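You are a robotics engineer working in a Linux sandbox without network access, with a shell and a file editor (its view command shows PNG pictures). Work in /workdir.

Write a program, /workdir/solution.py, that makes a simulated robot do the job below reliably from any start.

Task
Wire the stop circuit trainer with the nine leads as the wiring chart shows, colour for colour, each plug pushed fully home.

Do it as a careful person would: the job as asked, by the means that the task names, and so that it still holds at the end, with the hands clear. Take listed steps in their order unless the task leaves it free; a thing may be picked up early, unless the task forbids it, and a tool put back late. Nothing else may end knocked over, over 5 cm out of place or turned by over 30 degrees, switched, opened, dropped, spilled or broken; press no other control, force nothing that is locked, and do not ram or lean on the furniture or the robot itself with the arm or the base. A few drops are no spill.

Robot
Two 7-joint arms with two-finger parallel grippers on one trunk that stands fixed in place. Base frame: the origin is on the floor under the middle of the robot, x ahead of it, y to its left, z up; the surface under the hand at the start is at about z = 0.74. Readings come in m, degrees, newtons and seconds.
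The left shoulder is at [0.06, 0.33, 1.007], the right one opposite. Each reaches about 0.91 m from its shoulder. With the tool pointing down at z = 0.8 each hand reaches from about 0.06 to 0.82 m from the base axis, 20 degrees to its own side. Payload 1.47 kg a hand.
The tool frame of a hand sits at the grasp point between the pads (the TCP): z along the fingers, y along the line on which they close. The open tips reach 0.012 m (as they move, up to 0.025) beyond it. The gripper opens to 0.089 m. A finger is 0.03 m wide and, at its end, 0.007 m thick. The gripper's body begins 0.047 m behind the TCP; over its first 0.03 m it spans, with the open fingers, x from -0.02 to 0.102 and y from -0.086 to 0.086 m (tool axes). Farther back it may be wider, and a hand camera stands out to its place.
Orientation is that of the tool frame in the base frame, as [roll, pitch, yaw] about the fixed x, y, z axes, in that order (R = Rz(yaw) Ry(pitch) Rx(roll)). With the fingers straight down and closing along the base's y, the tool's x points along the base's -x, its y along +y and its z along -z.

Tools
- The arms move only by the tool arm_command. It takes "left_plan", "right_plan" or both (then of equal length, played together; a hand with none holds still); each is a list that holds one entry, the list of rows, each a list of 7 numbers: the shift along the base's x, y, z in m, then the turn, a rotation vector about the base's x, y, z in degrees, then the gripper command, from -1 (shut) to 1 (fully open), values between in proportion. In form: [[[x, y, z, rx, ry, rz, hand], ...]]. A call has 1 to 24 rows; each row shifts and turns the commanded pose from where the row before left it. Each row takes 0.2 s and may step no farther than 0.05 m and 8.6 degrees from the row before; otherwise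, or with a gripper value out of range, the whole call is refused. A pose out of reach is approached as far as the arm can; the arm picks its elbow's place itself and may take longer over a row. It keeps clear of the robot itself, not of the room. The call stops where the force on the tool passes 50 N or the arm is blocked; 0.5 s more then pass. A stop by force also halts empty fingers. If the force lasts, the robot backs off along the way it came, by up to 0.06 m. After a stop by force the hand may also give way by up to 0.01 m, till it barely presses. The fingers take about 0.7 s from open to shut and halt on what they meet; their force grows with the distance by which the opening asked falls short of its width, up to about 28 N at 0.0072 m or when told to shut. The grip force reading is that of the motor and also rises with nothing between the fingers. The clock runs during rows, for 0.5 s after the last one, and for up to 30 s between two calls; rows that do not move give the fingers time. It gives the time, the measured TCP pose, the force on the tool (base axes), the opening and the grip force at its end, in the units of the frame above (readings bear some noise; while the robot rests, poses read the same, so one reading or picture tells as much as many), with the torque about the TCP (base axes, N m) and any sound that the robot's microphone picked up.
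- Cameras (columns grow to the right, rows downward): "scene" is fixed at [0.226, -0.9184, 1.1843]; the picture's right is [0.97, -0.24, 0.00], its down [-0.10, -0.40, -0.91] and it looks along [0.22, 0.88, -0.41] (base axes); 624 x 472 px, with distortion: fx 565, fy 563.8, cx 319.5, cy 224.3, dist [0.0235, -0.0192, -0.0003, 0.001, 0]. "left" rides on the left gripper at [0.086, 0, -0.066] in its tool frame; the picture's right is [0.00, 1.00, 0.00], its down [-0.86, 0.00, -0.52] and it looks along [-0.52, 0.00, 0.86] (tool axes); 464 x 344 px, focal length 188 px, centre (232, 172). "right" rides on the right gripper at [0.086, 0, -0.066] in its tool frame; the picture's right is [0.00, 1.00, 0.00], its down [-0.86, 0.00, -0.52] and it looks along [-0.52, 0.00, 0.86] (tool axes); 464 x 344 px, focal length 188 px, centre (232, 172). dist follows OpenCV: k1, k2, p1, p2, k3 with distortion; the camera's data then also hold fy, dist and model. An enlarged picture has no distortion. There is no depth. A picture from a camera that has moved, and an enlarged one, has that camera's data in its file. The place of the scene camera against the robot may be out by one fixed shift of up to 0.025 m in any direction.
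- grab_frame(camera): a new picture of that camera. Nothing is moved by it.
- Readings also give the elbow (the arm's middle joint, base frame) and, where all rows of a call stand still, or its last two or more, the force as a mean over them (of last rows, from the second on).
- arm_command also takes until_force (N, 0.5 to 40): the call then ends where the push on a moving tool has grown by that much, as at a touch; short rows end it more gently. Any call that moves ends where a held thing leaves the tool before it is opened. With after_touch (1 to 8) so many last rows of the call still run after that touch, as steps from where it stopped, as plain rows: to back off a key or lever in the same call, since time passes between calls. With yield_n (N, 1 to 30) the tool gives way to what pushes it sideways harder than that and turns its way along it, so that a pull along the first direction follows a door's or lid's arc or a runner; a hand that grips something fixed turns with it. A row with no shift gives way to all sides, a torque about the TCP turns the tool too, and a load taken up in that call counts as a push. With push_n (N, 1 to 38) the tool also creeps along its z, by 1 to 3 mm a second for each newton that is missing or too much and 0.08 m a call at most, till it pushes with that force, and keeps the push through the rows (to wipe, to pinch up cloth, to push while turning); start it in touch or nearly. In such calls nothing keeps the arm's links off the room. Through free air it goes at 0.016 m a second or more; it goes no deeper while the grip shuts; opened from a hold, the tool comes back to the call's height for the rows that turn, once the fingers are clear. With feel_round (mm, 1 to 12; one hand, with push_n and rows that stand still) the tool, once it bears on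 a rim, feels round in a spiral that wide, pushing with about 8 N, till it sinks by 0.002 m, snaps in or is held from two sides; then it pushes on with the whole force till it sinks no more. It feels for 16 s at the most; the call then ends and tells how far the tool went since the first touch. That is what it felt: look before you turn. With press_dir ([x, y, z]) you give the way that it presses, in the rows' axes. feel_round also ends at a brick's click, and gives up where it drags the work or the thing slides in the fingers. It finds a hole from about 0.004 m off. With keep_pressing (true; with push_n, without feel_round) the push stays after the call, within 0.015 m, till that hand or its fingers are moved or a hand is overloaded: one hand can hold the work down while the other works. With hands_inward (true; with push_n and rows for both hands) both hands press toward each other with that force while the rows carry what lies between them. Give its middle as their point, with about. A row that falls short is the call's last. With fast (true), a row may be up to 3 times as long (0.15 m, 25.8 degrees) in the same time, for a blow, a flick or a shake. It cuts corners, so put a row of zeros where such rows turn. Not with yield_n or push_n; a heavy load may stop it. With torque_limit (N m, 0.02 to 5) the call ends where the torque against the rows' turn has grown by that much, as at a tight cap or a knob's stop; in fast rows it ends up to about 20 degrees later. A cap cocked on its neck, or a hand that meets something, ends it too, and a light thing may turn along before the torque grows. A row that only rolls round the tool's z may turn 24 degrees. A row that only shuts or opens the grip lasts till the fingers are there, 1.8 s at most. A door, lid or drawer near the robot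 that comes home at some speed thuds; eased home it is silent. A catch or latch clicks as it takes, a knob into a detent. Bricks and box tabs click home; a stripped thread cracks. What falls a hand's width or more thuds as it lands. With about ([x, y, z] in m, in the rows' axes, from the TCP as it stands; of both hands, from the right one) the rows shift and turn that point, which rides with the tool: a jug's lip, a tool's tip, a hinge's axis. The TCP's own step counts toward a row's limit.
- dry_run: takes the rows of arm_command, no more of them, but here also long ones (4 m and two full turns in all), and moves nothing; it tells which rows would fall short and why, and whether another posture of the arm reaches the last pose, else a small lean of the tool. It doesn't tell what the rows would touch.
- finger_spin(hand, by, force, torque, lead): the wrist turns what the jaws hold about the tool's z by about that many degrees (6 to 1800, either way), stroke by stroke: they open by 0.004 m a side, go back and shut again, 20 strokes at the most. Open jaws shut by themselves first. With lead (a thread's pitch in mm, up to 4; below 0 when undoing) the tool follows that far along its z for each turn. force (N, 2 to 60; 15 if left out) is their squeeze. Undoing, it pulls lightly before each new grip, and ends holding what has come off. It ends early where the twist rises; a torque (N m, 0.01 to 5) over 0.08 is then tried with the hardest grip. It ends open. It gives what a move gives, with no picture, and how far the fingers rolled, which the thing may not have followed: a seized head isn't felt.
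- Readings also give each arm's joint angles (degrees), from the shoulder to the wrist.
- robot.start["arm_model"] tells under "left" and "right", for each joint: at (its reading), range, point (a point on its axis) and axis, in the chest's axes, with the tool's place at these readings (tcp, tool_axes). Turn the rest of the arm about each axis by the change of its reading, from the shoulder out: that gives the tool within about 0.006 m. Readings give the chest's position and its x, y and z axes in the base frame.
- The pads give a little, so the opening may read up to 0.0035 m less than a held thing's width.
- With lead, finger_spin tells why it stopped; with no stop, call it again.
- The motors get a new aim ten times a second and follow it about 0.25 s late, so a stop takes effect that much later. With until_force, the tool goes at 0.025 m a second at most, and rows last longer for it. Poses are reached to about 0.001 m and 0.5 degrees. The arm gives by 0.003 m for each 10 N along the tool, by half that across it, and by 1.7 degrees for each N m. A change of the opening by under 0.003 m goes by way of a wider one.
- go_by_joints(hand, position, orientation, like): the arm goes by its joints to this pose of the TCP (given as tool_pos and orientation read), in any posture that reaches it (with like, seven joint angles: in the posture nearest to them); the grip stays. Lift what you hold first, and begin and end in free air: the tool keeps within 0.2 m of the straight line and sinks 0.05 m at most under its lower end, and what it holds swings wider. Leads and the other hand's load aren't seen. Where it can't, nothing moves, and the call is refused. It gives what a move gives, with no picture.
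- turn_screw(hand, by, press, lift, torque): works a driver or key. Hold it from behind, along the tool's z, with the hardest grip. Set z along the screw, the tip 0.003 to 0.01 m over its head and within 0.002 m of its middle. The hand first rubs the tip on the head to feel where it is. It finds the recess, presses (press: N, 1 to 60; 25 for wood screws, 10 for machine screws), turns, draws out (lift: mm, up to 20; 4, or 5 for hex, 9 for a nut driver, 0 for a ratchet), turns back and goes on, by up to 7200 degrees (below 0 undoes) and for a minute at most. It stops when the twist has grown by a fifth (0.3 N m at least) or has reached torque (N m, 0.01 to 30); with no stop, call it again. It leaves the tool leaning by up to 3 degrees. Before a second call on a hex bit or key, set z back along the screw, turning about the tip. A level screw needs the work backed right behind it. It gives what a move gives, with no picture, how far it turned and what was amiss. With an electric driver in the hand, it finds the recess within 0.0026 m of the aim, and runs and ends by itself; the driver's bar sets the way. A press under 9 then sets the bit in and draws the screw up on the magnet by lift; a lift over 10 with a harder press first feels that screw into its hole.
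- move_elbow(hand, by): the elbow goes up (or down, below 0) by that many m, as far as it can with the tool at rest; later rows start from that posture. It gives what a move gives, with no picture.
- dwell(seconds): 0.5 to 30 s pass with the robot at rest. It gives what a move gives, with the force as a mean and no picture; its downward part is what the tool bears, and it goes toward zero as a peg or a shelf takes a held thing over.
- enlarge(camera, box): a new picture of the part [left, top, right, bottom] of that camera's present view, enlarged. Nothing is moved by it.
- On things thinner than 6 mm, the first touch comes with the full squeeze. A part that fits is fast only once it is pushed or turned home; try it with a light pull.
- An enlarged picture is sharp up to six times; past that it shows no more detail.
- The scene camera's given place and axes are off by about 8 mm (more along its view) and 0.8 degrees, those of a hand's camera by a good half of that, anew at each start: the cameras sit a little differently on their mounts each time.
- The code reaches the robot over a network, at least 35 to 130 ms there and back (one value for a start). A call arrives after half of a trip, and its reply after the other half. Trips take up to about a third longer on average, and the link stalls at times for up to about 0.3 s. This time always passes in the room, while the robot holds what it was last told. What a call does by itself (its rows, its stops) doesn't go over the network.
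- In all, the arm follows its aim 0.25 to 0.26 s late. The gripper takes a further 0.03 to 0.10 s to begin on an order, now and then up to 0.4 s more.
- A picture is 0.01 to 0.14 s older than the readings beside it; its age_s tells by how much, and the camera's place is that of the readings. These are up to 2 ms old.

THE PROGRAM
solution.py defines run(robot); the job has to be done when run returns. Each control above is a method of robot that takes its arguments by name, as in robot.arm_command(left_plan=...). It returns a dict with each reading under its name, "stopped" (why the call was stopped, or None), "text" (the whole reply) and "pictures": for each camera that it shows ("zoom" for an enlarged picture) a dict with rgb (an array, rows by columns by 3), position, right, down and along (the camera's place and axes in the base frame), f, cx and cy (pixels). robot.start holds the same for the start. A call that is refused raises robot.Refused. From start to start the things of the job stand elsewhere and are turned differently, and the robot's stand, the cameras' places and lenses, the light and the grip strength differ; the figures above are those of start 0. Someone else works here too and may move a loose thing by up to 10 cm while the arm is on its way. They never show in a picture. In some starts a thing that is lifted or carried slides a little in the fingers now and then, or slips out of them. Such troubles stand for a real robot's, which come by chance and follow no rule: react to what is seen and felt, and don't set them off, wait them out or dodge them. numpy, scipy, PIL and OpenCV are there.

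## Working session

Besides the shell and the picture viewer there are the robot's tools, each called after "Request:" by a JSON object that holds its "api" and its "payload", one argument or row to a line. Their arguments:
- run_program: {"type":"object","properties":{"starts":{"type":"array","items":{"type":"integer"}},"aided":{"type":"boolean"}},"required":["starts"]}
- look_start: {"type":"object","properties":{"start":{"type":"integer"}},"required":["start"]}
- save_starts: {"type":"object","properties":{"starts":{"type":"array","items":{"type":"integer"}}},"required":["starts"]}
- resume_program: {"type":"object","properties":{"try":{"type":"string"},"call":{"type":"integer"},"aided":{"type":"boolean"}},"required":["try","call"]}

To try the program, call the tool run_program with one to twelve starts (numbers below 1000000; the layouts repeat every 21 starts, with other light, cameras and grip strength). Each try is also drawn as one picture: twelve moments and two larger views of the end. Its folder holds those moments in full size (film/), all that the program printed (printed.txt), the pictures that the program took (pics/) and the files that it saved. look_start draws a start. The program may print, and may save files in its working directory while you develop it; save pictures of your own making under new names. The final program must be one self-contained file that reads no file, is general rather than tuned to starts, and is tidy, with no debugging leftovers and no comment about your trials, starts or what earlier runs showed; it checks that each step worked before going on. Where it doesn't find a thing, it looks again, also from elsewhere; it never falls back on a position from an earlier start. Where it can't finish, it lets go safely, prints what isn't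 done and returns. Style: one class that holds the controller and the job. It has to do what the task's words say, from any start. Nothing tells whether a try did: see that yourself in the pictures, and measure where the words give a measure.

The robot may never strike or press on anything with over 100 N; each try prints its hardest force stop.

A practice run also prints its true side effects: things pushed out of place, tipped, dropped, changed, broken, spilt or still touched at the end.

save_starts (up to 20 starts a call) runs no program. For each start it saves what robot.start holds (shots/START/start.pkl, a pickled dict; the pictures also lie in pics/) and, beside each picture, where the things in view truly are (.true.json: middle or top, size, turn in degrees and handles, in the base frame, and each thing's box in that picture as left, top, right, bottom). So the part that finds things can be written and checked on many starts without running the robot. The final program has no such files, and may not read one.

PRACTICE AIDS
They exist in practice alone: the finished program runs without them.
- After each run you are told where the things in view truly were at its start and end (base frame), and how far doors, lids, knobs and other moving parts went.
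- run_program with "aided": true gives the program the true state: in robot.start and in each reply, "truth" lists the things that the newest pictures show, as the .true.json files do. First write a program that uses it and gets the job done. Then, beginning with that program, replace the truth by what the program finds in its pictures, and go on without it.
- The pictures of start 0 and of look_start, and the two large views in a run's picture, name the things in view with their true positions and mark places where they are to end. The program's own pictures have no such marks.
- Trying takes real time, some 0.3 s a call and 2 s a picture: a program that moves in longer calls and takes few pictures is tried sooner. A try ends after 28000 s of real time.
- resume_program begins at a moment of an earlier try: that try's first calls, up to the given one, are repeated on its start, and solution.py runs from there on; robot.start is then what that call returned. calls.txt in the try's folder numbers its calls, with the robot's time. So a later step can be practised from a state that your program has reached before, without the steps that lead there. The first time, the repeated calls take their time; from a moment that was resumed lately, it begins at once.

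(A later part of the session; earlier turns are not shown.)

```bash
cd /workdir; sed -n 228,262p dev/core.py; echo ......; cat dev/see.py | head -260
```

```text
    # ------------------------------------------------------------ motion

    def command(self, hand, rows, **options):
        """Play rows, and keep track of the pose that the arm now aims for; false if they were cut short."""
        self.reading = self.robot.arm_command(**{hand + "_plan": [rows]}, **options)
        self.pops += "pop" in self.reading["text"]
        (place, turn), (now, turned) = self.aim[hand], self.measured(hand)
        places = np.cumsum([place] + [row[:3] for row in rows], 0)
        if self.reading["stopped"] or "out of reach" in self.reading["text"]:
            line = np.linspace(places[:-1], places[1:], 30).reshape(-1, 3)
            nearest = line[np.linalg.norm(line - now, axis=1).argmin()]
            self.aim[hand] = nearest if "row's line" in self.reading["text"] else now, turned
            return False
        for row in rows:
            turn = Rotation.from_rotvec(row[3:6], degrees=True).as_matrix() @ turn
        trust = 0.15 * (not any(rows[-1][:6]) and np.linalg.norm(self.force(hand)) < 2.5)
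        turn = Rotation.from_rotvec(trust * Rotation.from_matrix(turned @ turn.T).as_rotvec()).as_matrix() @ turn
        self.aim[hand] = places[-1] + trust * (now - places[-1]), turn
        return True

    def move(self, hand, poses=(), opening=None, step=0.045, turn=8.0, rest=0, **options):
        """Straight moves through the poses; false if they were cut short."""
        if opening is not None:
            self.opening[hand] = opening
        grip = float(np.clip(2 * self.opening[hand] / self.SPAN - 1, -1, 1))
        path, rows = self.unwound(hand, poses), []
        if np.ptp(path[:, :3], axis=0).max() > 0.04 and self.meets_wall(hand, path):
            self.note("WALL", path[[0, -1]])
            return False
        for last, pose in zip(path, path[1:]):
            n = int(np.ceil(max(np.linalg.norm((pose - last)[:3]) / step, np.linalg.norm((pose - last)[3:]) / turn, 1)))
            turns = Rotation.from_matrix(self.turn @ self.axes(np.linspace(last, pose, n + 1)))
            for spin in (turns[1:] * turns[:-1].inv()).as_rotvec(degrees=True):
                scale = min(1.0, 8.55 / (np.linalg.norm(spin) + 1e-9))
                rows.append([*(self.turn @ (pose - last)[:3] / n).tolist(), *(spin * scale).tolist(), grip])
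......
from core import *
import itertools
from scipy.spatial import cKDTree
from types import SimpleNamespace as Record


class See(Core):
    COLOURS = ("yellow", "green", "blue", "red", "black")
    CHROMA = ((0.17, -1.3, 0.42), (-0.75, -0.6, 0.33), (-0.35, 0.62, 0.3), (1.15, -0.12, 0.33))
    HUES = ((0.2, -1), (-0.75, -0.65), (-0.4, 0.9), (1, -0.05))
    PANEL = (-0.150, 0.050, -0.255, 0.165, 0.0347)
    RAIL = (0.099, 0.121, -0.365, 0.275, 0.022)
    TABS = (-0.080, -0.020, -0.276, 0.186, 0.005)
    STOP = (-0.067, -0.033, 0.118, 0.152, 0.052)
    LAMP = (-0.099, -0.073, -0.227, -0.201, 0.042)
    TABLE = (-0.185, 0.33, -0.64, 0.55)
    PROFILE = np.array([(0, 5.3), (0.7, 6), (28, 6), (30, 4.6)]) / 1000
    BARREL, LENGTH, OUTLET, LEAD = 0.030, 0.048, 0.021, 0.395
    CELL, STEP = 0.002, 0.005

    # ------------------------------------------------------------ what a picture shows

    def floor(self, points, margin=0.0):
        """Height of the fixed surface under points."""
        height = np.zeros(np.shape(points)[:-1])
        for x0, x1, y0, y1, top in (self.TABS, self.RAIL, self.PANEL, self.LAMP, self.STOP):
            x, y = points[..., 0], points[..., 1]
            height = np.where((x > x0 - margin) & (x < x1 + margin) & (y > y0 - margin) & (y < y1 + margin), top, height)
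        return height

    def outline(self, view, points, grow=0):
        """The mask of the points' convex hull in the view."""
        mask = np.zeros(view["rgb"].shape[:2], np.uint8)
        hull = cv2.convexHull((self.project(view, points).clip(-2e4, 2e4) * 16).astype(np.int32))
        cv2.fillConvexPoly(mask, hull, 1, shift=4)
        return (cv2.dilate(mask, np.ones((2 * grow + 1,) * 2, np.uint8)) if grow else mask) > 0

    def backdrop(self, view):
        """For each pixel the point of the fixed scene that it looks at, and whether that is an upright side."""
        eye, axes = self.camera(view)
        rows, columns = view["rgb"].shape[:2]
        u, v = (np.arange(columns) + 0.5 - view["cx"]) / view["f"], (np.arange(rows) + 0.5 - view["cy"]) / view["f"]
        ray = (axes[0, :, None, None] * u + axes[1, :, None, None] * v[:, None] + axes[2, :, None, None]).astype(np.float32)
        inverse = 1 / np.where(np.abs(ray) < 1e-6, 1e-6, ray)
        x, y, z = eye.tolist()
        far, side = np.where(ray[2] < -0.05, -z * inverse[2], 9), np.zeros((rows, columns), bool)
        for x0, x1, y0, y1, top in (self.RAIL, self.PANEL):
            a, b, c, d = (x0 - x) * inverse[0], (x1 - x) * inverse[0], (y0 - y) * inverse[1], (y1 - y) * inverse[1]
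            wall, lid = np.maximum(np.minimum(a, b), np.minimum(c, d)), (top - z) * inverse[2]
            enter = np.maximum(wall, lid)
            hit = (enter < np.minimum(np.maximum(a, b), np.maximum(c, d))) & (enter < far) & (lid > 0)
            far, side = np.where(hit, enter, far), np.where(hit, wall > lid, side)
        return eye.astype(np.float32)[:, None, None] + far * ray, side

    def study(self, view):
        """Add to a view how like each lead colour its pixels are, and what hides them."""
        if "like" in view:
            return view
        rgb = cv2.GaussianBlur(view["rgb"] * self.balance[view["hand"]], (0, 0), 0.5) + 4
        (x, y, z), side = self.backdrop(view)
        scale = view["f"] / self.camera(view)[0][2]
        spread = lambda mask, m: cv2.dilate(mask.astype(np.uint8), np.ones((2 * int(m * scale + 1) + 1,) * 2, np.uint8)) > 0
        face, rail = ~side & (z > 0.03), ~side & (z > 0.01) & (z < 0.03)
        hand, pose = np.zeros_like(side), self.to_pose(view["hand"], *view["tool"])
        gap, tips = view["width"] / 2 - 0.0005, self.tips(view["width"])
        for sign in (1, -1):
            for thick, low, high in ((0.008, -0.016, tips + 0.0005), (0.015, -0.03, tips - 0.009), (0.045, -0.045, tips - 0.036)):
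                box = self.corners((-0.0155, 0.0155), (sign * gap, sign * (gap + thick)), (low, high))
                hand |= self.outline(view, pose[:3] + box @ self.axes(pose).T, 2)
        hand |= self.outline(view, pose[:3] + self.corners((-0.02, 0.03), (-0.05, 0.05), (-0.047,)) @ self.axes(pose).T, 2)
        a, b = (1.12 * np.log((rgb[..., k] + 13) / (rgb[..., 1] + 13)) for k in (0, 2))
        along = np.array([(a * p + b * q) / (p * p + q * q) for p, q, _ in self.CHROMA])
        nearest = np.argmax(along * np.hypot(*np.array(self.CHROMA, np.float32).T[:2])[:, None, None], 0)
        along[0] -= 0.13 * spread(face & (y > 0.052), 0.001)
        like = [np.clip(0.5 + (along[k] - least) / 0.2, 0, 1) * (nearest == k) for k, (*_, least) in enumerate(self.CHROMA)]
        like = list(np.maximum(like, self.streaks(rgb, 2 * int(0.005 * scale + 1) + 1, spread(face & (y > 0.052), 0.003))))
        grey, tinted = rgb.max(2), np.max(like, 0)
        table = (z < 0.001) & (x > self.TABLE[0]) & (x < 0.29) & (y > self.TABLE[2]) & (y < self.TABLE[3])
        plain = ~hand & (tinted < 0.1)
        murky = spread(side | ((x > self.TABS[0]) & (x < self.TABS[1]) & (y > self.TABS[2] - 0.002) & (y < self.TABS[3] + 0.002) & table), 0.0012)
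        murky |= spread(~(table | face | rail), 0.001) | spread(table, 0.0003) & spread(rail | face, 0.0003)
        murky |= rail & (np.hypot(x - 0.11, (y + 0.045) % 0.034 - 0.017) < 0.0045)
        murky |= face & (cv2.remap(self.print, (y - self.PANEL[2]) * 2000, (x - self.PANEL[0]) * 2000, cv2.INTER_NEAREST) > 0)
        floors = [m & plain & ~murky for m in (table, rail, face)]
        levels = [(m.sum() * weight, np.percentile(grey[m], 80) / k if m.any() else 150)
                  for m, k, weight in zip(floors, (1, 0.7, 1.35), (1, 0.1, 1))]
        on_table, _, on_face = (np.float32(level if count > 2000 else max(levels)[1]) for count, level in levels)
        grey = grey / np.where(face, on_face, on_table)
        warmth = cv2.GaussianBlur(a - b, (0, 0), 0.8)
        cold, warm = ((np.median(warmth[m]) - warmth) / 0.16 * k if m.any() else 0 * warmth for m, k in zip(floors, (1, -1)))
        dark = 0.5 + (0.75 - grey) * 2
        for ground, hue, level in ((floors[0], cold, 0.6), (floors[1], warm, 0.65)):
            groove, hollow = (self.dip(grey, ground, 2 * int(m * scale + 1) + 1) for m in (0.003, 0.009))
            dark = np.where(ground, 0.3 * hue.clip(-0.5, 1) + 0.6 * (level - grey) + 0.5 * groove + 0.55 * hollow, dark)
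        like.append(np.clip(3 * dark - 1, 0, 1) * (tinted < 0.1) * (1 - cv2.dilate(tinted, np.ones((3, 3), np.uint8))))
        metal = np.where(table & ~murky, cold.clip(0, 1), np.nan)
        hidden = np.where(hand | (x > 0.315) & spread(plain & (warmth < np.median(warmth[table] if table.any() else 0) - 0.08), 0.012), 9, z)
        for k, (x0, x1, y0, y1, top) in ((3, self.STOP), (1, self.LAMP)):
            rim = self.heading(np.arange(0, 360, 30)) * (x1 - x0) / 2 + [(x0 + x1) / 2, (y0 + y1) / 2, 0]
            mask = self.outline(view, np.vstack([rim + [0, 0, top], rim + [0, 0, self.FACE]]))
            hidden[spread(mask, 0.001) & spread((like[k] > 0.1) | (like[4] > 0.1), 0.0005)] = 9
        view.update(like=np.array(like, np.float32), hidden=hidden.astype(np.float32), murky=murky, face=face,
                    grey=grey, metal=metal.astype(np.float32), scale=scale, eye=self.camera(view)[0], lens=self.matrix(view))
        return view

    def streaks(self, rgb, size, yellow_field):
        """How like each colour thin lines are, which blur has mixed with the plain ground round them."""
        ground = cv2.medianBlur(rgb.clip(0, 255).astype(np.uint8), size).astype(np.float32)
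        share = cv2.GaussianBlur((rgb - ground) / (ground + 13), (0, 0), 0.6)
        plain = np.abs(np.log((ground[..., ::2] + 13) / (ground[..., 1:2] + 13))).max(2) < 0.33
        hues = self.unit(np.array(self.HUES, np.float32))
        along = np.moveaxis((share[..., ::2] - share[..., 1:2]) @ hues.T, 2, 0)
        along[0] *= ~yellow_field
        like = np.clip(0.5 + (along - np.array([0.2, 0.11, 0.12, 0.16], np.float32)[:, None, None]) / 0.08, 0, 1)
        return like * (along == along.max(0)) * (plain & (share.min(2) < -0.08))

    @staticmethod
    def dip(grey, ground, size):
        """How much darker pixels are than the ground on both sides of them."""
        kernel = np.ones((size, size), np.uint8)
        light = cv2.erode(np.where(ground, cv2.dilate(grey * ground, kernel), np.float32(9)), kernel)
        return 1 - grey / np.maximum(light, grey)

    def learn_print(self, views):
        """Balance the cameras' colours on the panel, and map its print, which is not to be taken for the black lead."""
        self.print, self.balance, layers = np.zeros((400, 840), np.uint8), {}, []
        for hand in self.HANDS:
            flat = [self.flatten(v, v["rgb"], self.FACE, (-0.14, -0.24), (60, 90), 0.003) for v in views if v["hand"] == hand]
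            pixels = np.vstack([[100, 100, 100], *(f[f[..., 1] > 60] for f in flat)])
            self.balance[hand] = (np.median(pixels[:, 1:2] / pixels.clip(1), 0) * [1.01, 1, 0.96]).astype(np.float32)
        for view in (self.study(dict(v)) for v in views):
            shown = np.where((view["hidden"] < 1) & (view["like"][1:4].max(0) < 0.3), view["grey"], np.nan)
            layer = self.flatten(view, shown.astype(np.float32), self.FACE, self.PANEL[::2], self.print.shape, 0.0005)
            layers.append(np.where(layer > 0, layer, np.nan))
        grey = np.nanmedian(layers + [np.ones(self.print.shape)], 0)
        dark = grey < 0.8 * cv2.morphologyEx(grey, cv2.MORPH_CLOSE, np.ones((45, 45), np.uint8))
        self.print = cv2.dilate(dark.astype(np.uint8), cv2.getStructuringElement(cv2.MORPH_ELLIPSE, (5, 5)))

    def tips(self, width):
        """How far the finger tips reach beyond the TCP."""
        return float(np.interp(width, (0.025, 0.04, 0.06, 0.089), (self.TIPS, 0.0245, 0.0215, 0.0128)))

    def read(self, view, image, points, outside=0.0):
        """Values of an image of the view at points of the room."""
        p = points.reshape(-1, 3) @ view["lens"][:, :3].T + view["lens"][:, 3]
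        u = np.pad((p[:, :2] / np.maximum(p[:, 2:], 1e-3)).astype(np.float32), ((0, -len(p) % 64), (0, 0)))
        values = cv2.remap(image, u.reshape(-1, 64, 2), None, cv2.INTER_LINEAR, borderValue=outside)
        return values.ravel()[:len(p)].reshape(points.shape[:-1])

    def evidence(self, view, colour, points):
        """How like the colour the view is at points, and whether it can tell."""
        key = "blind", colour
        if key not in view:
            blind = np.delete(view["like"][:4], [colour] * (colour < 4), 0).max(0)
            view[key] = np.maximum(blind, view["murky"] if colour == 4 else view["like"][4] * ~view["murky"])
        sure = (self.read(view, view["hidden"], points, 9.0) < points[..., 2] + 0.002) & (self.read(view, view[key], points) < 0.5)
        return self.read(view, view["like"][colour], points), sure

    # ------------------------------------------------------------ the leads in space

    def carve(self, views, low, high, top=0.11):
        """Count for each cell of a box the views that show each colour there, and those that show none."""
        low = np.r_[np.maximum(low[:2], (-0.22, -0.65)), 0.0015]
        shape = (np.r_[np.minimum(high[:2], (0.37, 0.55)), top] - low) / self.CELL
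        votes = np.zeros(np.ceil(shape[[2, 0, 1]]).astype(int), np.int32)
        for view in map(self.study, views):
            grow = np.ones((2 * int(0.0006 * view["scale"] + 0.6) + 1,) * 2, np.uint8)
            hits = view["like"] > 0.5
            hits[4] &= ~view["murky"]
            hits = np.array([cv2.dilate(hit.astype(np.uint8), grow) for hit in hits], np.int32)
            coloured = hits[:4].any(0)
            code = (hits << 4 * np.arange(5, dtype=np.int32)[:, None, None]).sum(0, np.int32)
            code += (~coloured & (hits[4] == 0)) * np.int32(1 << 20)
            code += (~coloured & (hits[4] == 0) & ~view["murky"]) * np.int32(1 << 24)
            rays = np.linalg.solve(view["lens"][:, :3], self.corners((0, 464), (0, 344), (1,)).T).T
            for k, plane in enumerate(votes):
                z = low[2] + k * self.CELL
                seen = (view["eye"] + rays * ((z - view["eye"][2]) / np.minimum(rays[:, 2:], -0.1)) - low)[:, :2] / self.CELL
                (i0, j0), (i1, j1) = seen.min(0).clip(0, plane.shape).astype(int), seen.max(0).clip(0, plane.shape).astype(int)
                if i1 > i0 and j1 > j0:
                    if z < 0.06:
                        shown = code * (view["hidden"] < z + 0.0005)
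                    level = [[0, self.CELL, low[0] + i0 * self.CELL], [self.CELL, 0, low[1] + j0 * self.CELL], [0, 0, z], [0, 0, 1]]
                    plane[i0:i1, j0:j1] += cv2.warpPerspective(shown, view["lens"] @ level, (j1 - j0, i1 - i0),
                                                               flags=cv2.INTER_NEAREST | cv2.WARP_INVERSE_MAP)
        scene = Record(views=views, low=low, votes=votes, points=[], plugs=[])
        cells = np.argwhere((votes & 0xEEEEE) > 0)
        points = low + cells[:, [1, 2, 0]] * self.CELL
        for colour in range(5):
            hits, misses = self.tally(votes[tuple(cells.T)], colour)
            there = (hits >= 2 + 4 * misses) & (points[:, 2] > self.floor(points, -0.001))
            if colour == 4:
                there &= (hits >= 3) & (points[:, 2] > self.floor(points, 0.002) + 0.0012)
                there[there] = cKDTree(np.vstack(scene.points + [[9, 9, 9]])).query(points[there], distance_upper_bound=0.0035)[0] > 1
            scene.points.append(points[there])
        return scene

    @staticmethod
    def tally(votes, colour):
        return (votes >> 4 * colour) & 15, (votes >> (24 if colour == 4 else 20)) & 15

    def poll(self, scene, colour, points):
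        """The views for and against the colour at points."""
        cells = np.round((points - scene.low) / self.CELL).astype(int)[..., [2, 0, 1]]
        inside = ((cells >= 0) & (cells < scene.votes.shape)).all(-1)
        votes = scene.votes[tuple(np.moveaxis(cells * inside[..., None], -1, 0))]
        return self.tally(votes * inside, colour)

    def across(self, axis):
        """Two directions square to the axis and to each other, the first one level."""
        first = self.unit(np.cross(axis + [1e-6, 0, 0], [0, 0, 1]))
        return first, np.cross(first, axis)

    def contour(self, eye, rear, axis):
        """Points and normals of a barrel's outline as seen from eye."""
        side = self.unit(np.cross(axis, rear - eye))
        sides = np.repeat([side, -side], 8, 0)
        points = [rear + np.tile(np.linspace(0.002, 0.027, 8), 2)[:, None] * axis + 0.006 * sides]
        normals = [sides]
        for end, angles in ((0, -np.radians([25, 50, 70, 90, 110, 130, 155])), (self.BARREL, np.radians([20, 40, 60, 120, 140, 160]))):
            normal = np.outer(np.cos(angles), side) + np.outer(np.sin(angles), np.cross(self.unit(rear + end * axis - eye), side))
            radial = normal - np.outer(normal @ axis, axis)
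            s, r = self.PROFILE[np.argmax(np.c_[normal @ axis, np.linalg.norm(radial, axis=1)] @ self.PROFILE.T, 1)].T
            points.append(rear + s[:, None] * axis + r[:, None] * self.unit(radial))
            normals.append(normal)
        return np.vstack(points), np.vstack(normals)

    def fit_barrel(self, views, colour, rear, axis, bands=(0.004, 0.003, 0.002, 0.002), prior=None):
        """Fit a barrel's outline to the edges in the views; gives its pose and how well it is borne out."""
        first, prior = np.r_[rear + 0.015 * axis, axis], np.diag([0.05] * 3 + [0.001] * 3) if prior is None else prior
        for band in bands:
            rows, offsets, tested, centre = [np.zeros((0, 6))], [[]], 0, rear + 0.015 * axis
            for view in views:
                points, normals = self.contour(view["eye"], rear, axis)
                like, sure = self.evidence(view, colour, points[:, None] + normals[:, None] * np.linspace(-band, band, 13)[:, None])
                sure = sure[:, 3:].all(1)
                like = np.maximum.accumulate(like[:, ::-1], 1)[:, ::-1]
                good = sure & (like[:, 0] > 0.7) & (like[:, -1] < 0.35)
                tested += sure.sum()
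                offsets.append((np.trapezoid(like, dx=band / 6) - band)[good])
                rows.append(np.c_[normals, normals * ((points - centre) @ axis)[:, None]][good])
            rows, offsets, step = np.vstack(rows), np.concatenate(offsets), np.zeros(6)
            if len(offsets) < 6:
                return rear, axis, 0.0, 0
            hold = np.vstack([prior, np.r_[0, 0, 0, axis]])
            pull = np.r_[prior @ (first - np.r_[centre, axis]), 0]
            for _ in range(3):
                weight = 1 / np.sqrt(1 + ((offsets - rows @ step) / (0.2 * band)) ** 2)
                step = np.linalg.lstsq(np.vstack([rows * weight[:, None], hold]), np.r_[offsets * weight, pull], rcond=None)[0]
            axis = self.unit(axis + step[3:])
            rear = centre + step[:3] - 0.015 * axis
        borne = (np.abs(offsets - rows @ step) < 0.0009).sum()
        return rear, axis, borne / max(tested, 1), borne

    def support(self, views, colour, points):
        """Mean likeness to the colour at points, over the views that can tell."""
        like, sure = np.moveaxis(np.array([self.evidence(v, colour, points) for v in views]), 1, 0)
        return ((like * sure).sum(0) + 0.1) / (sure.sum(0) + 0.3)

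    def complete_plug(self, views, colour, rear, axis):
```

```bash
cd /workdir; sed -n 260,520p dev/see.py
```

```text
    def complete_plug(self, views, colour, rear, axis):
        """Tell a barrel's pin end by its outlet and its pin."""
        options = []
        for rear, axis in ((rear, axis), (rear + self.BARREL * axis, -axis)):
            first, second = self.across(axis)
            angles = np.radians(np.arange(0, 360, 10))[:, None]
            ways = np.cos(angles) * first + np.sin(angles) * second
            r, s = np.mgrid[0.008:0.0141:0.002, -0.0018:0.002:0.0018].reshape(2, -1)[..., None]
            points = rear + (self.OUTLET + s) * axis + r * ways[:, None]
            outlet = (self.support(views, colour, points) * (points[..., 2] > self.floor(points) - 0.001)).mean(1)
            beside = self.support(views, colour, rear + (self.OUTLET + 3 * s[::3]) * axis + r[::3] * ways[:, None])
            beside += self.support(views, colour, rear + (self.OUTLET - 3 * s[::3]) * axis + r[::3] * ways[:, None])
            outlet -= 0.2 * beside.mean(1)
            marks = []
            for view in views:
                side = self.unit(np.cross(axis, rear - view["eye"]))
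                points = rear + np.linspace(0.035, 0.045, 6)[:, None, None] * axis + np.linspace(-0.0035, 0.0035, 11)[:, None] * side
                like, sure = self.evidence(view, colour, points)
                grey = np.log(self.read(view, view["grey"], points, 1.0))
                ridge = np.abs(grey - np.linspace(grey[:, 0], grey[:, -1], 11).T)[:, 2:-2].mean(1).clip(0, 0.25)
                metal = self.read(view, view["metal"], points)
                metal = 0.25 * (metal[:, 4:7].mean(1) - metal[:, [0, -1]].min(1)).clip(0, 1)
                marks += list(np.where(np.isnan(metal), ridge, (ridge + 2 * metal) / 3)[(sure & (like < 0.5) | (colour == 4) & sure).all(1)])
            pin = (sum(marks) + 0.2) / (len(marks) + 2)
            tip = rear + self.LENGTH * axis
            score = outlet.max() + 2.5 * pin - (tip[2] < self.floor(tip, -0.002) - 0.002 and axis[2] > -0.93)
            near = np.exp((outlet - outlet.max()) / 0.04) * (ways @ ways[outlet.argmax()] > 0.7)
            options.append(Record(colour=colour, rear=rear, axis=axis, outlet=self.unit(near @ ways), score=score, stub=outlet.max(), pin=pin))
        worse, plug = sorted(options, key=lambda p: p.score)
        plug.margin, plug.centre = plug.score - worse.score, plug.rear + 0.015 * plug.axis
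        return plug

    def showing(self, views, point):
        return [v for v in views if self.read(v, v["hidden"], point[None], 9.0)[0] < point[2] + 0.008]

    def find_plugs(self, scene, colours=range(5)):
        """Find the barrels among the carved cells and fit a plug to each."""
        k = np.arange(90) + 0.5
        axes = self.heading(k * 137.508) * np.sqrt(1 - (k / 90) ** 2)[:, None] + np.outer(k / 90, [0, 0, 1])
        axes = np.vstack([self.heading(np.arange(0, 180, 12.0)), axes[10:], [0, 0, 1]])
        first, second = self.across(axes)
        s, a, b = np.array([(s, a, b) for s in (-0.012, -0.006, 0, 0.006, 0.012)
                            for a, b in ((0.004, 0), (-0.004, 0), (0, 0.004), (0, -0.004))]).T[..., None]
        body = s * axes[:, None] + a * first[:, None] + b * second[:, None]
        for colour in colours:
            points = scene.points[colour]
            points = points[points[:, 2] > self.floor(points) + 0.003]
            points = points[np.round((points - scene.low) / self.CELL).sum(1) % 2 == 0]

            def filled(p):
                hits, misses = self.poll(scene, colour, p)
                return np.where(hits >= 1 + 4 * misses, np.minimum(0.5 + 0.25 * hits, 1), 0.4 * (misses == 0))

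            points = points[filled(points[:, None] + 0.0037 * np.vstack([np.eye(3), -np.eye(3)])).mean(1) > 0.8][:3000]
            if not len(points):
                continue
            fill = np.concatenate([filled(points[i:i + 200, None, None] + body).mean(2) for i in range(0, len(points), 200)])
            score, best = fill.max(1), fill.argmax(1)
            score = score + 0.02 * (np.abs(points[:, 2] - self.floor(points) - 0.006) < 0.002) * (best < 15)
            for _ in range(30):
                k = score.argmax()
                if score[k] < 0.78:
                    break
                views, axis = self.showing(scene.views, points[k]), axes[best[k]]
                rear, axis, quality, borne = self.fit_barrel(views, colour, points[k] - 0.015 * axis, axis)
                score[np.linalg.norm(points - points[k], axis=1) < 0.0055] = 0
                centre = rear + 0.015 * axis
                rivals = [p for p in scene.plugs if p.colour == colour and self.apart(centre, p.rear, p.axis, self.BARREL) < 0.0102]
                if quality < 0.42 or borne < 18 or centre[2] < self.floor(centre, -0.003) + 0.002 or any(p.quality > quality for p in rivals):
                    continue
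                plug = self.complete_plug(views, colour, rear, axis)
                plug.quality, plug.borne = quality, borne
                scene.plugs = [p for p in scene.plugs if not any(p is r for r in rivals)] + [plug]
                if quality > 0.6:
                    score[self.apart(points, plug.rear, plug.axis, self.BARREL) < 0.009] = 0
        return scene.plugs

    @staticmethod
    def apart(points, start, axis, length):
        """Distance of points from a straight piece."""
        offset = points - start
        return np.linalg.norm(offset - np.clip(offset @ axis, 0, length)[..., None] * axis, axis=-1)

    def mouths(self, plug):
        """Where a plug's cable may begin: the points, the ways, and a cost for each that differs from what was seen."""
        angles = np.radians(np.arange(0, 360, 30))[:, None]
        ways = np.tile(np.cos(angles) * plug.outlet + np.sin(angles) * np.cross(plug.axis, plug.outlet), (2, 1))
        along = np.repeat([self.OUTLET, self.BARREL - self.OUTLET], 12)[:, None]
        return plug.rear + along * plug.axis + 0.012 * ways, ways, 2.5 * np.linalg.norm(ways - plug.outlet, axis=1) + 3 * (np.arange(24) > 11)

    def grow(self, scene, colour, points, ways, costs):
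        """Follow a cable on from points; yields step by step the likeliest paths, their ways and their doubts."""
        tree, paths = cKDTree(np.vstack([scene.points[colour], [9, 9, 9]])), points[:, None]
        bends = np.radians([0] + [10] * 6 + [24] * 10)
        rolls = np.r_[0, np.arange(6) / 6, np.arange(10) / 10] * 2 * np.pi
        while True:
            first, second = self.across(ways)
            new = (np.cos(bends)[:, None] * ways[:, None] + np.sin(bends)[:, None] * (
                np.cos(rolls)[:, None] * first[:, None] + np.sin(rolls)[:, None] * second[:, None])).reshape(-1, 3)
            points = np.repeat(paths[:, -1], len(bends), 0) + self.STEP * new
            off = (tree.query(points, distance_upper_bound=0.005)[0].clip(0.0012, 0.005) - 0.0012) / 0.0038
            hits, misses = self.poll(scene, colour, points)
            cost = off * np.where(misses > hits + 1, 2.0, 0.8)
            cost += 3 * (points[:, 2] < self.floor(points, -0.002) - 0.001) * (points[:, 0] > self.TABLE[0])
            cost += (costs[:, None] + 0.45 * (bends / bends[-1]) ** 2).ravel()
            if paths.shape[1] > 6:
                back = np.linalg.norm(points[::len(bends), None] - paths[:, :-4], axis=2).min(1)
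                cost += 0.6 * np.repeat(back < 0.005, len(bends))
            order = np.argsort(cost)
            cells = np.c_[np.round(points[order] / 0.005), np.round(new[order] * 1.5)] @ 1000.0 ** np.arange(-3, 3)
            keep = order[np.sort(np.unique(cells, return_index=True)[1])[:200]]
            paths, ways, costs = np.concatenate([paths[keep // len(bends)], points[keep, None]], 1), new[keep], cost[keep]
            yield paths, ways, costs

    def trace(self, scene, plug, ends):
        """Follow the cable from a plug; gives the doubt and the path to each of the other plugs, and last to nowhere."""
        found, ends = [(np.inf, None)] * (len(ends) + 1), [self.mouths(end) for end in ends]
        for k, (paths, ways, costs) in zip(range(1, 80), self.grow(scene, plug.colour, *self.mouths(plug))):
            length = k * self.STEP + 0.024
            for n, (mouths, outward, odd) in enumerate(ends if length > 0.35 else ()):
                miss = (np.linalg.norm(paths[:, -1:] - mouths, axis=2) / 0.007) ** 2 + 3 * (1 + ways @ outward.T) + odd
                doubt = costs + miss.min(1) + ((length - self.LEAD) / 0.012) ** 2
                if doubt.min() < found[n][0]:
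                    found[n] = doubt.min(), paths[doubt.argmin()]
            if k == 73:
                found[-1] = costs[0] + 18, paths[0]
        return np.array([doubt for doubt, _ in found]), [path for _, path in found]

    def caught(self, scene, place):
        """The cable that runs under the plug in a socket: its colour, the side it passes on, and its two strands."""
        spokes, bends, best = np.arange(0, 360, 15), np.arange(-15, 46, 15), (0.0028, None)
        starts = place + 0.004 * self.heading(spokes) + [0, 0, 0.002]
        ways = self.heading(spokes[:, None, None] + np.outer([1, -1], 90 + bends))
        probes = starts[:, None, None, None] + ways[..., None, :] * np.arange(0.008, 0.021, 0.003)[:, None]
        for colour, points in enumerate(scene.points):
            off = cKDTree(np.vstack([points, [9, 9, 9]]) * [1, 1, 0.6]).query(probes * [1, 1, 0.6])[0].clip(0, 0.005).mean(3) + 1e-5 * np.abs(bends)
            k = off.min(2).mean(1).argmin()
            if off[k].min(1).mean() < best[0]:
                best = off[k].min(1).mean(), (colour, k, ways[k, [0, 1], off[k].argmin(1)])
        self.note("caught", best)
        if best[1] is None:
            return None
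        colour, k, ways = best[1]
        strands = [next(itertools.islice(self.grow(scene, colour, starts[k, None], way[None], np.zeros(1)), 15, None))[0][0] for way in ways]
        return colour, self.heading(spokes[k]), strands

    def settle(self, views, colour, path):
        """Fit a traced cable to the middle of what the views show of it, which tells its height well."""
        n = len(path)
        bend = np.kron(np.diff(np.eye(n), 2, 0), np.eye(3))
        for band in (0.0045, 0.004, 0.004):
            way, spread = self.unit(np.gradient(path, axis=0)), np.linspace(-band, band, 13)
            blocks, pull = 0.3 * way[:, :, None] * way[:, None] + 0.004 * np.eye(3), np.zeros((n, 3))
            for view in views:
                side = self.unit(np.cross(way, path - view["eye"]))
                like, sure = self.evidence(view, colour, path[:, None] + side[:, None] * spread[:, None])
                offset, width = like @ spread / (like.sum(1) + 1e-6), like.sum(1) * band / 6
                good = sure.all(1) & (like[:, [0, -1]].max(1) < 0.4) & (width > 0.0015) & (width < 0.0055)
                weight = good / (1 + (offset / (0.4 * band)) ** 2)
                blocks += weight[:, None, None] * side[:, :, None] * side[:, None]
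                pull += (weight * offset)[:, None] * side
            stiff = 0.25 * bend.T @ bend
            path = path + np.linalg.solve(linalg.block_diag(*blocks) + stiff, pull.ravel() - stiff @ path.ravel()).reshape(n, 3)
            path[:, 2] = np.maximum(path[:, 2], np.where(path[:, 0] > self.TABLE[0], self.floor(path, -0.002) + 0.0012, -1))
        return path

    def find_leads(self, scene, colour, count, fixed=()):
        """The likeliest leads of a colour; each has a path, and its plugs at its start and, if seen, at its end."""
        plugs, links = sorted([p for p in scene.plugs if p.colour == colour], key=lambda p: -p.quality)[:2 * count + 2], {}
        plugs = [p for k, p in enumerate(plugs) if p.quality > 0.55 or all(np.linalg.norm(p.centre - q.centre) > 0.016 for q in plugs[:k])]
        for i, plug in enumerate([*fixed, *plugs]):
            others = [(j, p) for j, p in enumerate([*fixed, *plugs]) if j != i]
            for (j, end), doubt, path in zip(others + [(i, None)], *self.trace(scene, plug, [p for _, p in others])):
                ends, key = [plug, end] if end else [plug], frozenset((i, j))
                doubt += sum(30 * max(0, 0.7 - p.quality) for p in ends) + 12 * (not end) - 15 * (min(key) < len(fixed))
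                if doubt < min(75, links[key].doubt if key in links else 75):
                    links[key] = Record(colour=colour, plugs=ends, doubt=doubt, path=path, key=key)
        options = [(75 * count, [])] + [(75 * (count - 1) + link.doubt, [link]) for link in links.values()]
        for a, b in itertools.combinations(links.values(), 2) if count > 1 else ():
            if not a.key & b.key:
                options.append((a.doubt + b.doubt + 0.9 * (cKDTree(a.path).query(b.path)[0] < 0.004).sum(), [a, b]))
        least, leads = min(options, key=lambda option: option[0])
        for lead in leads:
            lead.path = self.settle(scene.views, colour, lead.path)
            lead.margin = min(cost for cost, others in options if not any(lead is other for other in others)) - least
        return leads

    def body(self, lead):
        """Points all along a lead, with its plugs, and how thick it is at each."""
        parts = [np.linspace(lead.path[:-1], lead.path[1:], 4, endpoint=False).swapaxes(0, 1).reshape(-1, 3)]
        for plug in lead.plugs:
            parts.append(plug.rear + self.OUTLET * plug.axis + np.outer(np.arange(0.006, 0.012, 0.00125), plug.outlet))
            parts.append(plug.rear + np.outer(np.arange(0.031, 0.046, 0.00125), plug.axis))
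        barrels = [plug.rear + np.outer(np.arange(0.004, 0.027, 0.00125), plug.axis) for plug in lead.plugs]
        return np.vstack(parts + barrels), np.repeat([0.001, 0.004], [sum(map(len, parts)), sum(map(len, barrels))])

    def crossings(self, lower, upper):
        """Where two leads cross as seen from above: the place, and by how much the second is higher."""
        (a, ra), (b, rb) = self.body(lower), self.body(upper)
        gap = np.linalg.norm(a[:, None, :2] - b[:, :2], axis=2) - np.maximum(ra[:, None], rb)
        runs, n = ndimage.label(gap < 0, np.ones((3, 3)))
        found = []
        for k in range(1, n + 1):
            i, j = np.nonzero(runs == k)
            found.append((a[i].mean(0), (b[j, 2] - a[i, 2]).mean(), rb[j].mean() > 0.002))
        return found

    def edges(self, eye, rear, axis):
        """Points and normals of what shows of a held plug: barrel's ends, pin, and the hole in its rear."""
        points, normals = (a[[5, 7, 13, 15, *range(16, 29)]] for a in self.contour(eye, rear, axis))
        side = self.unit(np.cross(axis, rear - eye))
        onward = self.unit(axis - (axis @ self.unit(rear + self.LENGTH * axis - eye)) * self.unit(rear + self.LENGTH * axis - eye))
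        flanks = np.repeat([side, -side], 3, 0)
        pin = rear + np.tile([0.0405, 0.0425, 0.0445], 2)[:, None] * axis + 0.0019 * flanks
        ahead = self.unit(np.cross(np.cross(axis, onward), axis))
        tip = rear + self.LENGTH * axis + 0.001 * ahead + np.outer([-0.0003, 0.0003], side)
        spokes = self.heading(np.arange(0, 360, 45.0))[:, :2] @ [side, ahead]
        return np.vstack([points, pin, tip, rear + 0.002 * spokes]), np.vstack([normals, flanks, onward, onward, spokes])

    def gauge(self, views, rear, axis, anchor):
        """Fit a held plug to the edges in its hand's pictures, in tool axes; gives its pose and how clear that is.

        The anchor (s, normal, level) is a plane that the point s of its axis is known to lie in."""
        mount, (s, normal, level) = self.mount[views[0]["hand"]], anchor
        eye, axes = self.EYE + mount[:3] @ self.EYE_AXES, Rotation.from_rotvec(mount[3:6]).as_matrix() @ self.EYE_AXES
        images = [np.log(cv2.GaussianBlur(v["rgb"].astype(np.float32), (0, 0), 0.7) + 10) for v in views]
        sideways, sight = np.array([0.0, 1.0, 0.0]), rear + s * axis - eye
        slide, hinge = self.unit(np.cross(normal, sideways)), eye + sight * (level - eye @ normal) / (sight @ normal)
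        for reach, *ranges in ((0.0007, (0.012, 49), (25, 51), (0, 1), (0, 1)), (0.0006, (0.0012, 7), (2.4, 7), (0.002, 9), (3, 7)),
                               (0.0004, (0.0005, 7), (1, 7), (0.0005, 7), (1, 7))):
            along, pitch, aside, skew = np.array(np.meshgrid(*(np.linspace(-r, r, n) for r, n in ranges))).reshape(4, -1, 1)
            turns = Rotation.from_rotvec(pitch * sideways + skew * np.cross(sideways, axis), degrees=True)
            hinges = hinge + along * slide + aside * sideways
            points, normals = self.edges(eye, hinge - s * axis, axis)
            probes = points - hinge + np.array([-reach, reach])[:, None, None] * normals
            seen = ((turns.as_matrix() @ probes.reshape(-1, 3).T).swapaxes(1, 2) + (hinges - eye)[:, None]) @ axes.T
            score = 0
            for view, image in zip(views, images):
                pixels = (view["f"] * seen[..., :2] / seen[..., 2:] + (view["cx"] - 0.5, view["cy"] - 0.5)).astype(np.float32)
                inside, outside = np.split(cv2.remap(image, pixels, None, cv2.INTER_LINEAR, borderMode=cv2.BORDER_REPLICATE), 2, 1)
                steps = np.abs(outside - inside).max(2)
                steps[:, -8:] = (outside - inside)[:, -8:].max(2).clip(0)
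                score = score + (steps / (steps + 0.2)).mean(1) / len(views)
            weight = np.exp((score - score.max()) / 0.002)
            hinge, axis = weight @ hinges / weight.sum(), self.unit(weight @ turns.apply(axis))
        return hinge - s * axis, axis, score.max()
```

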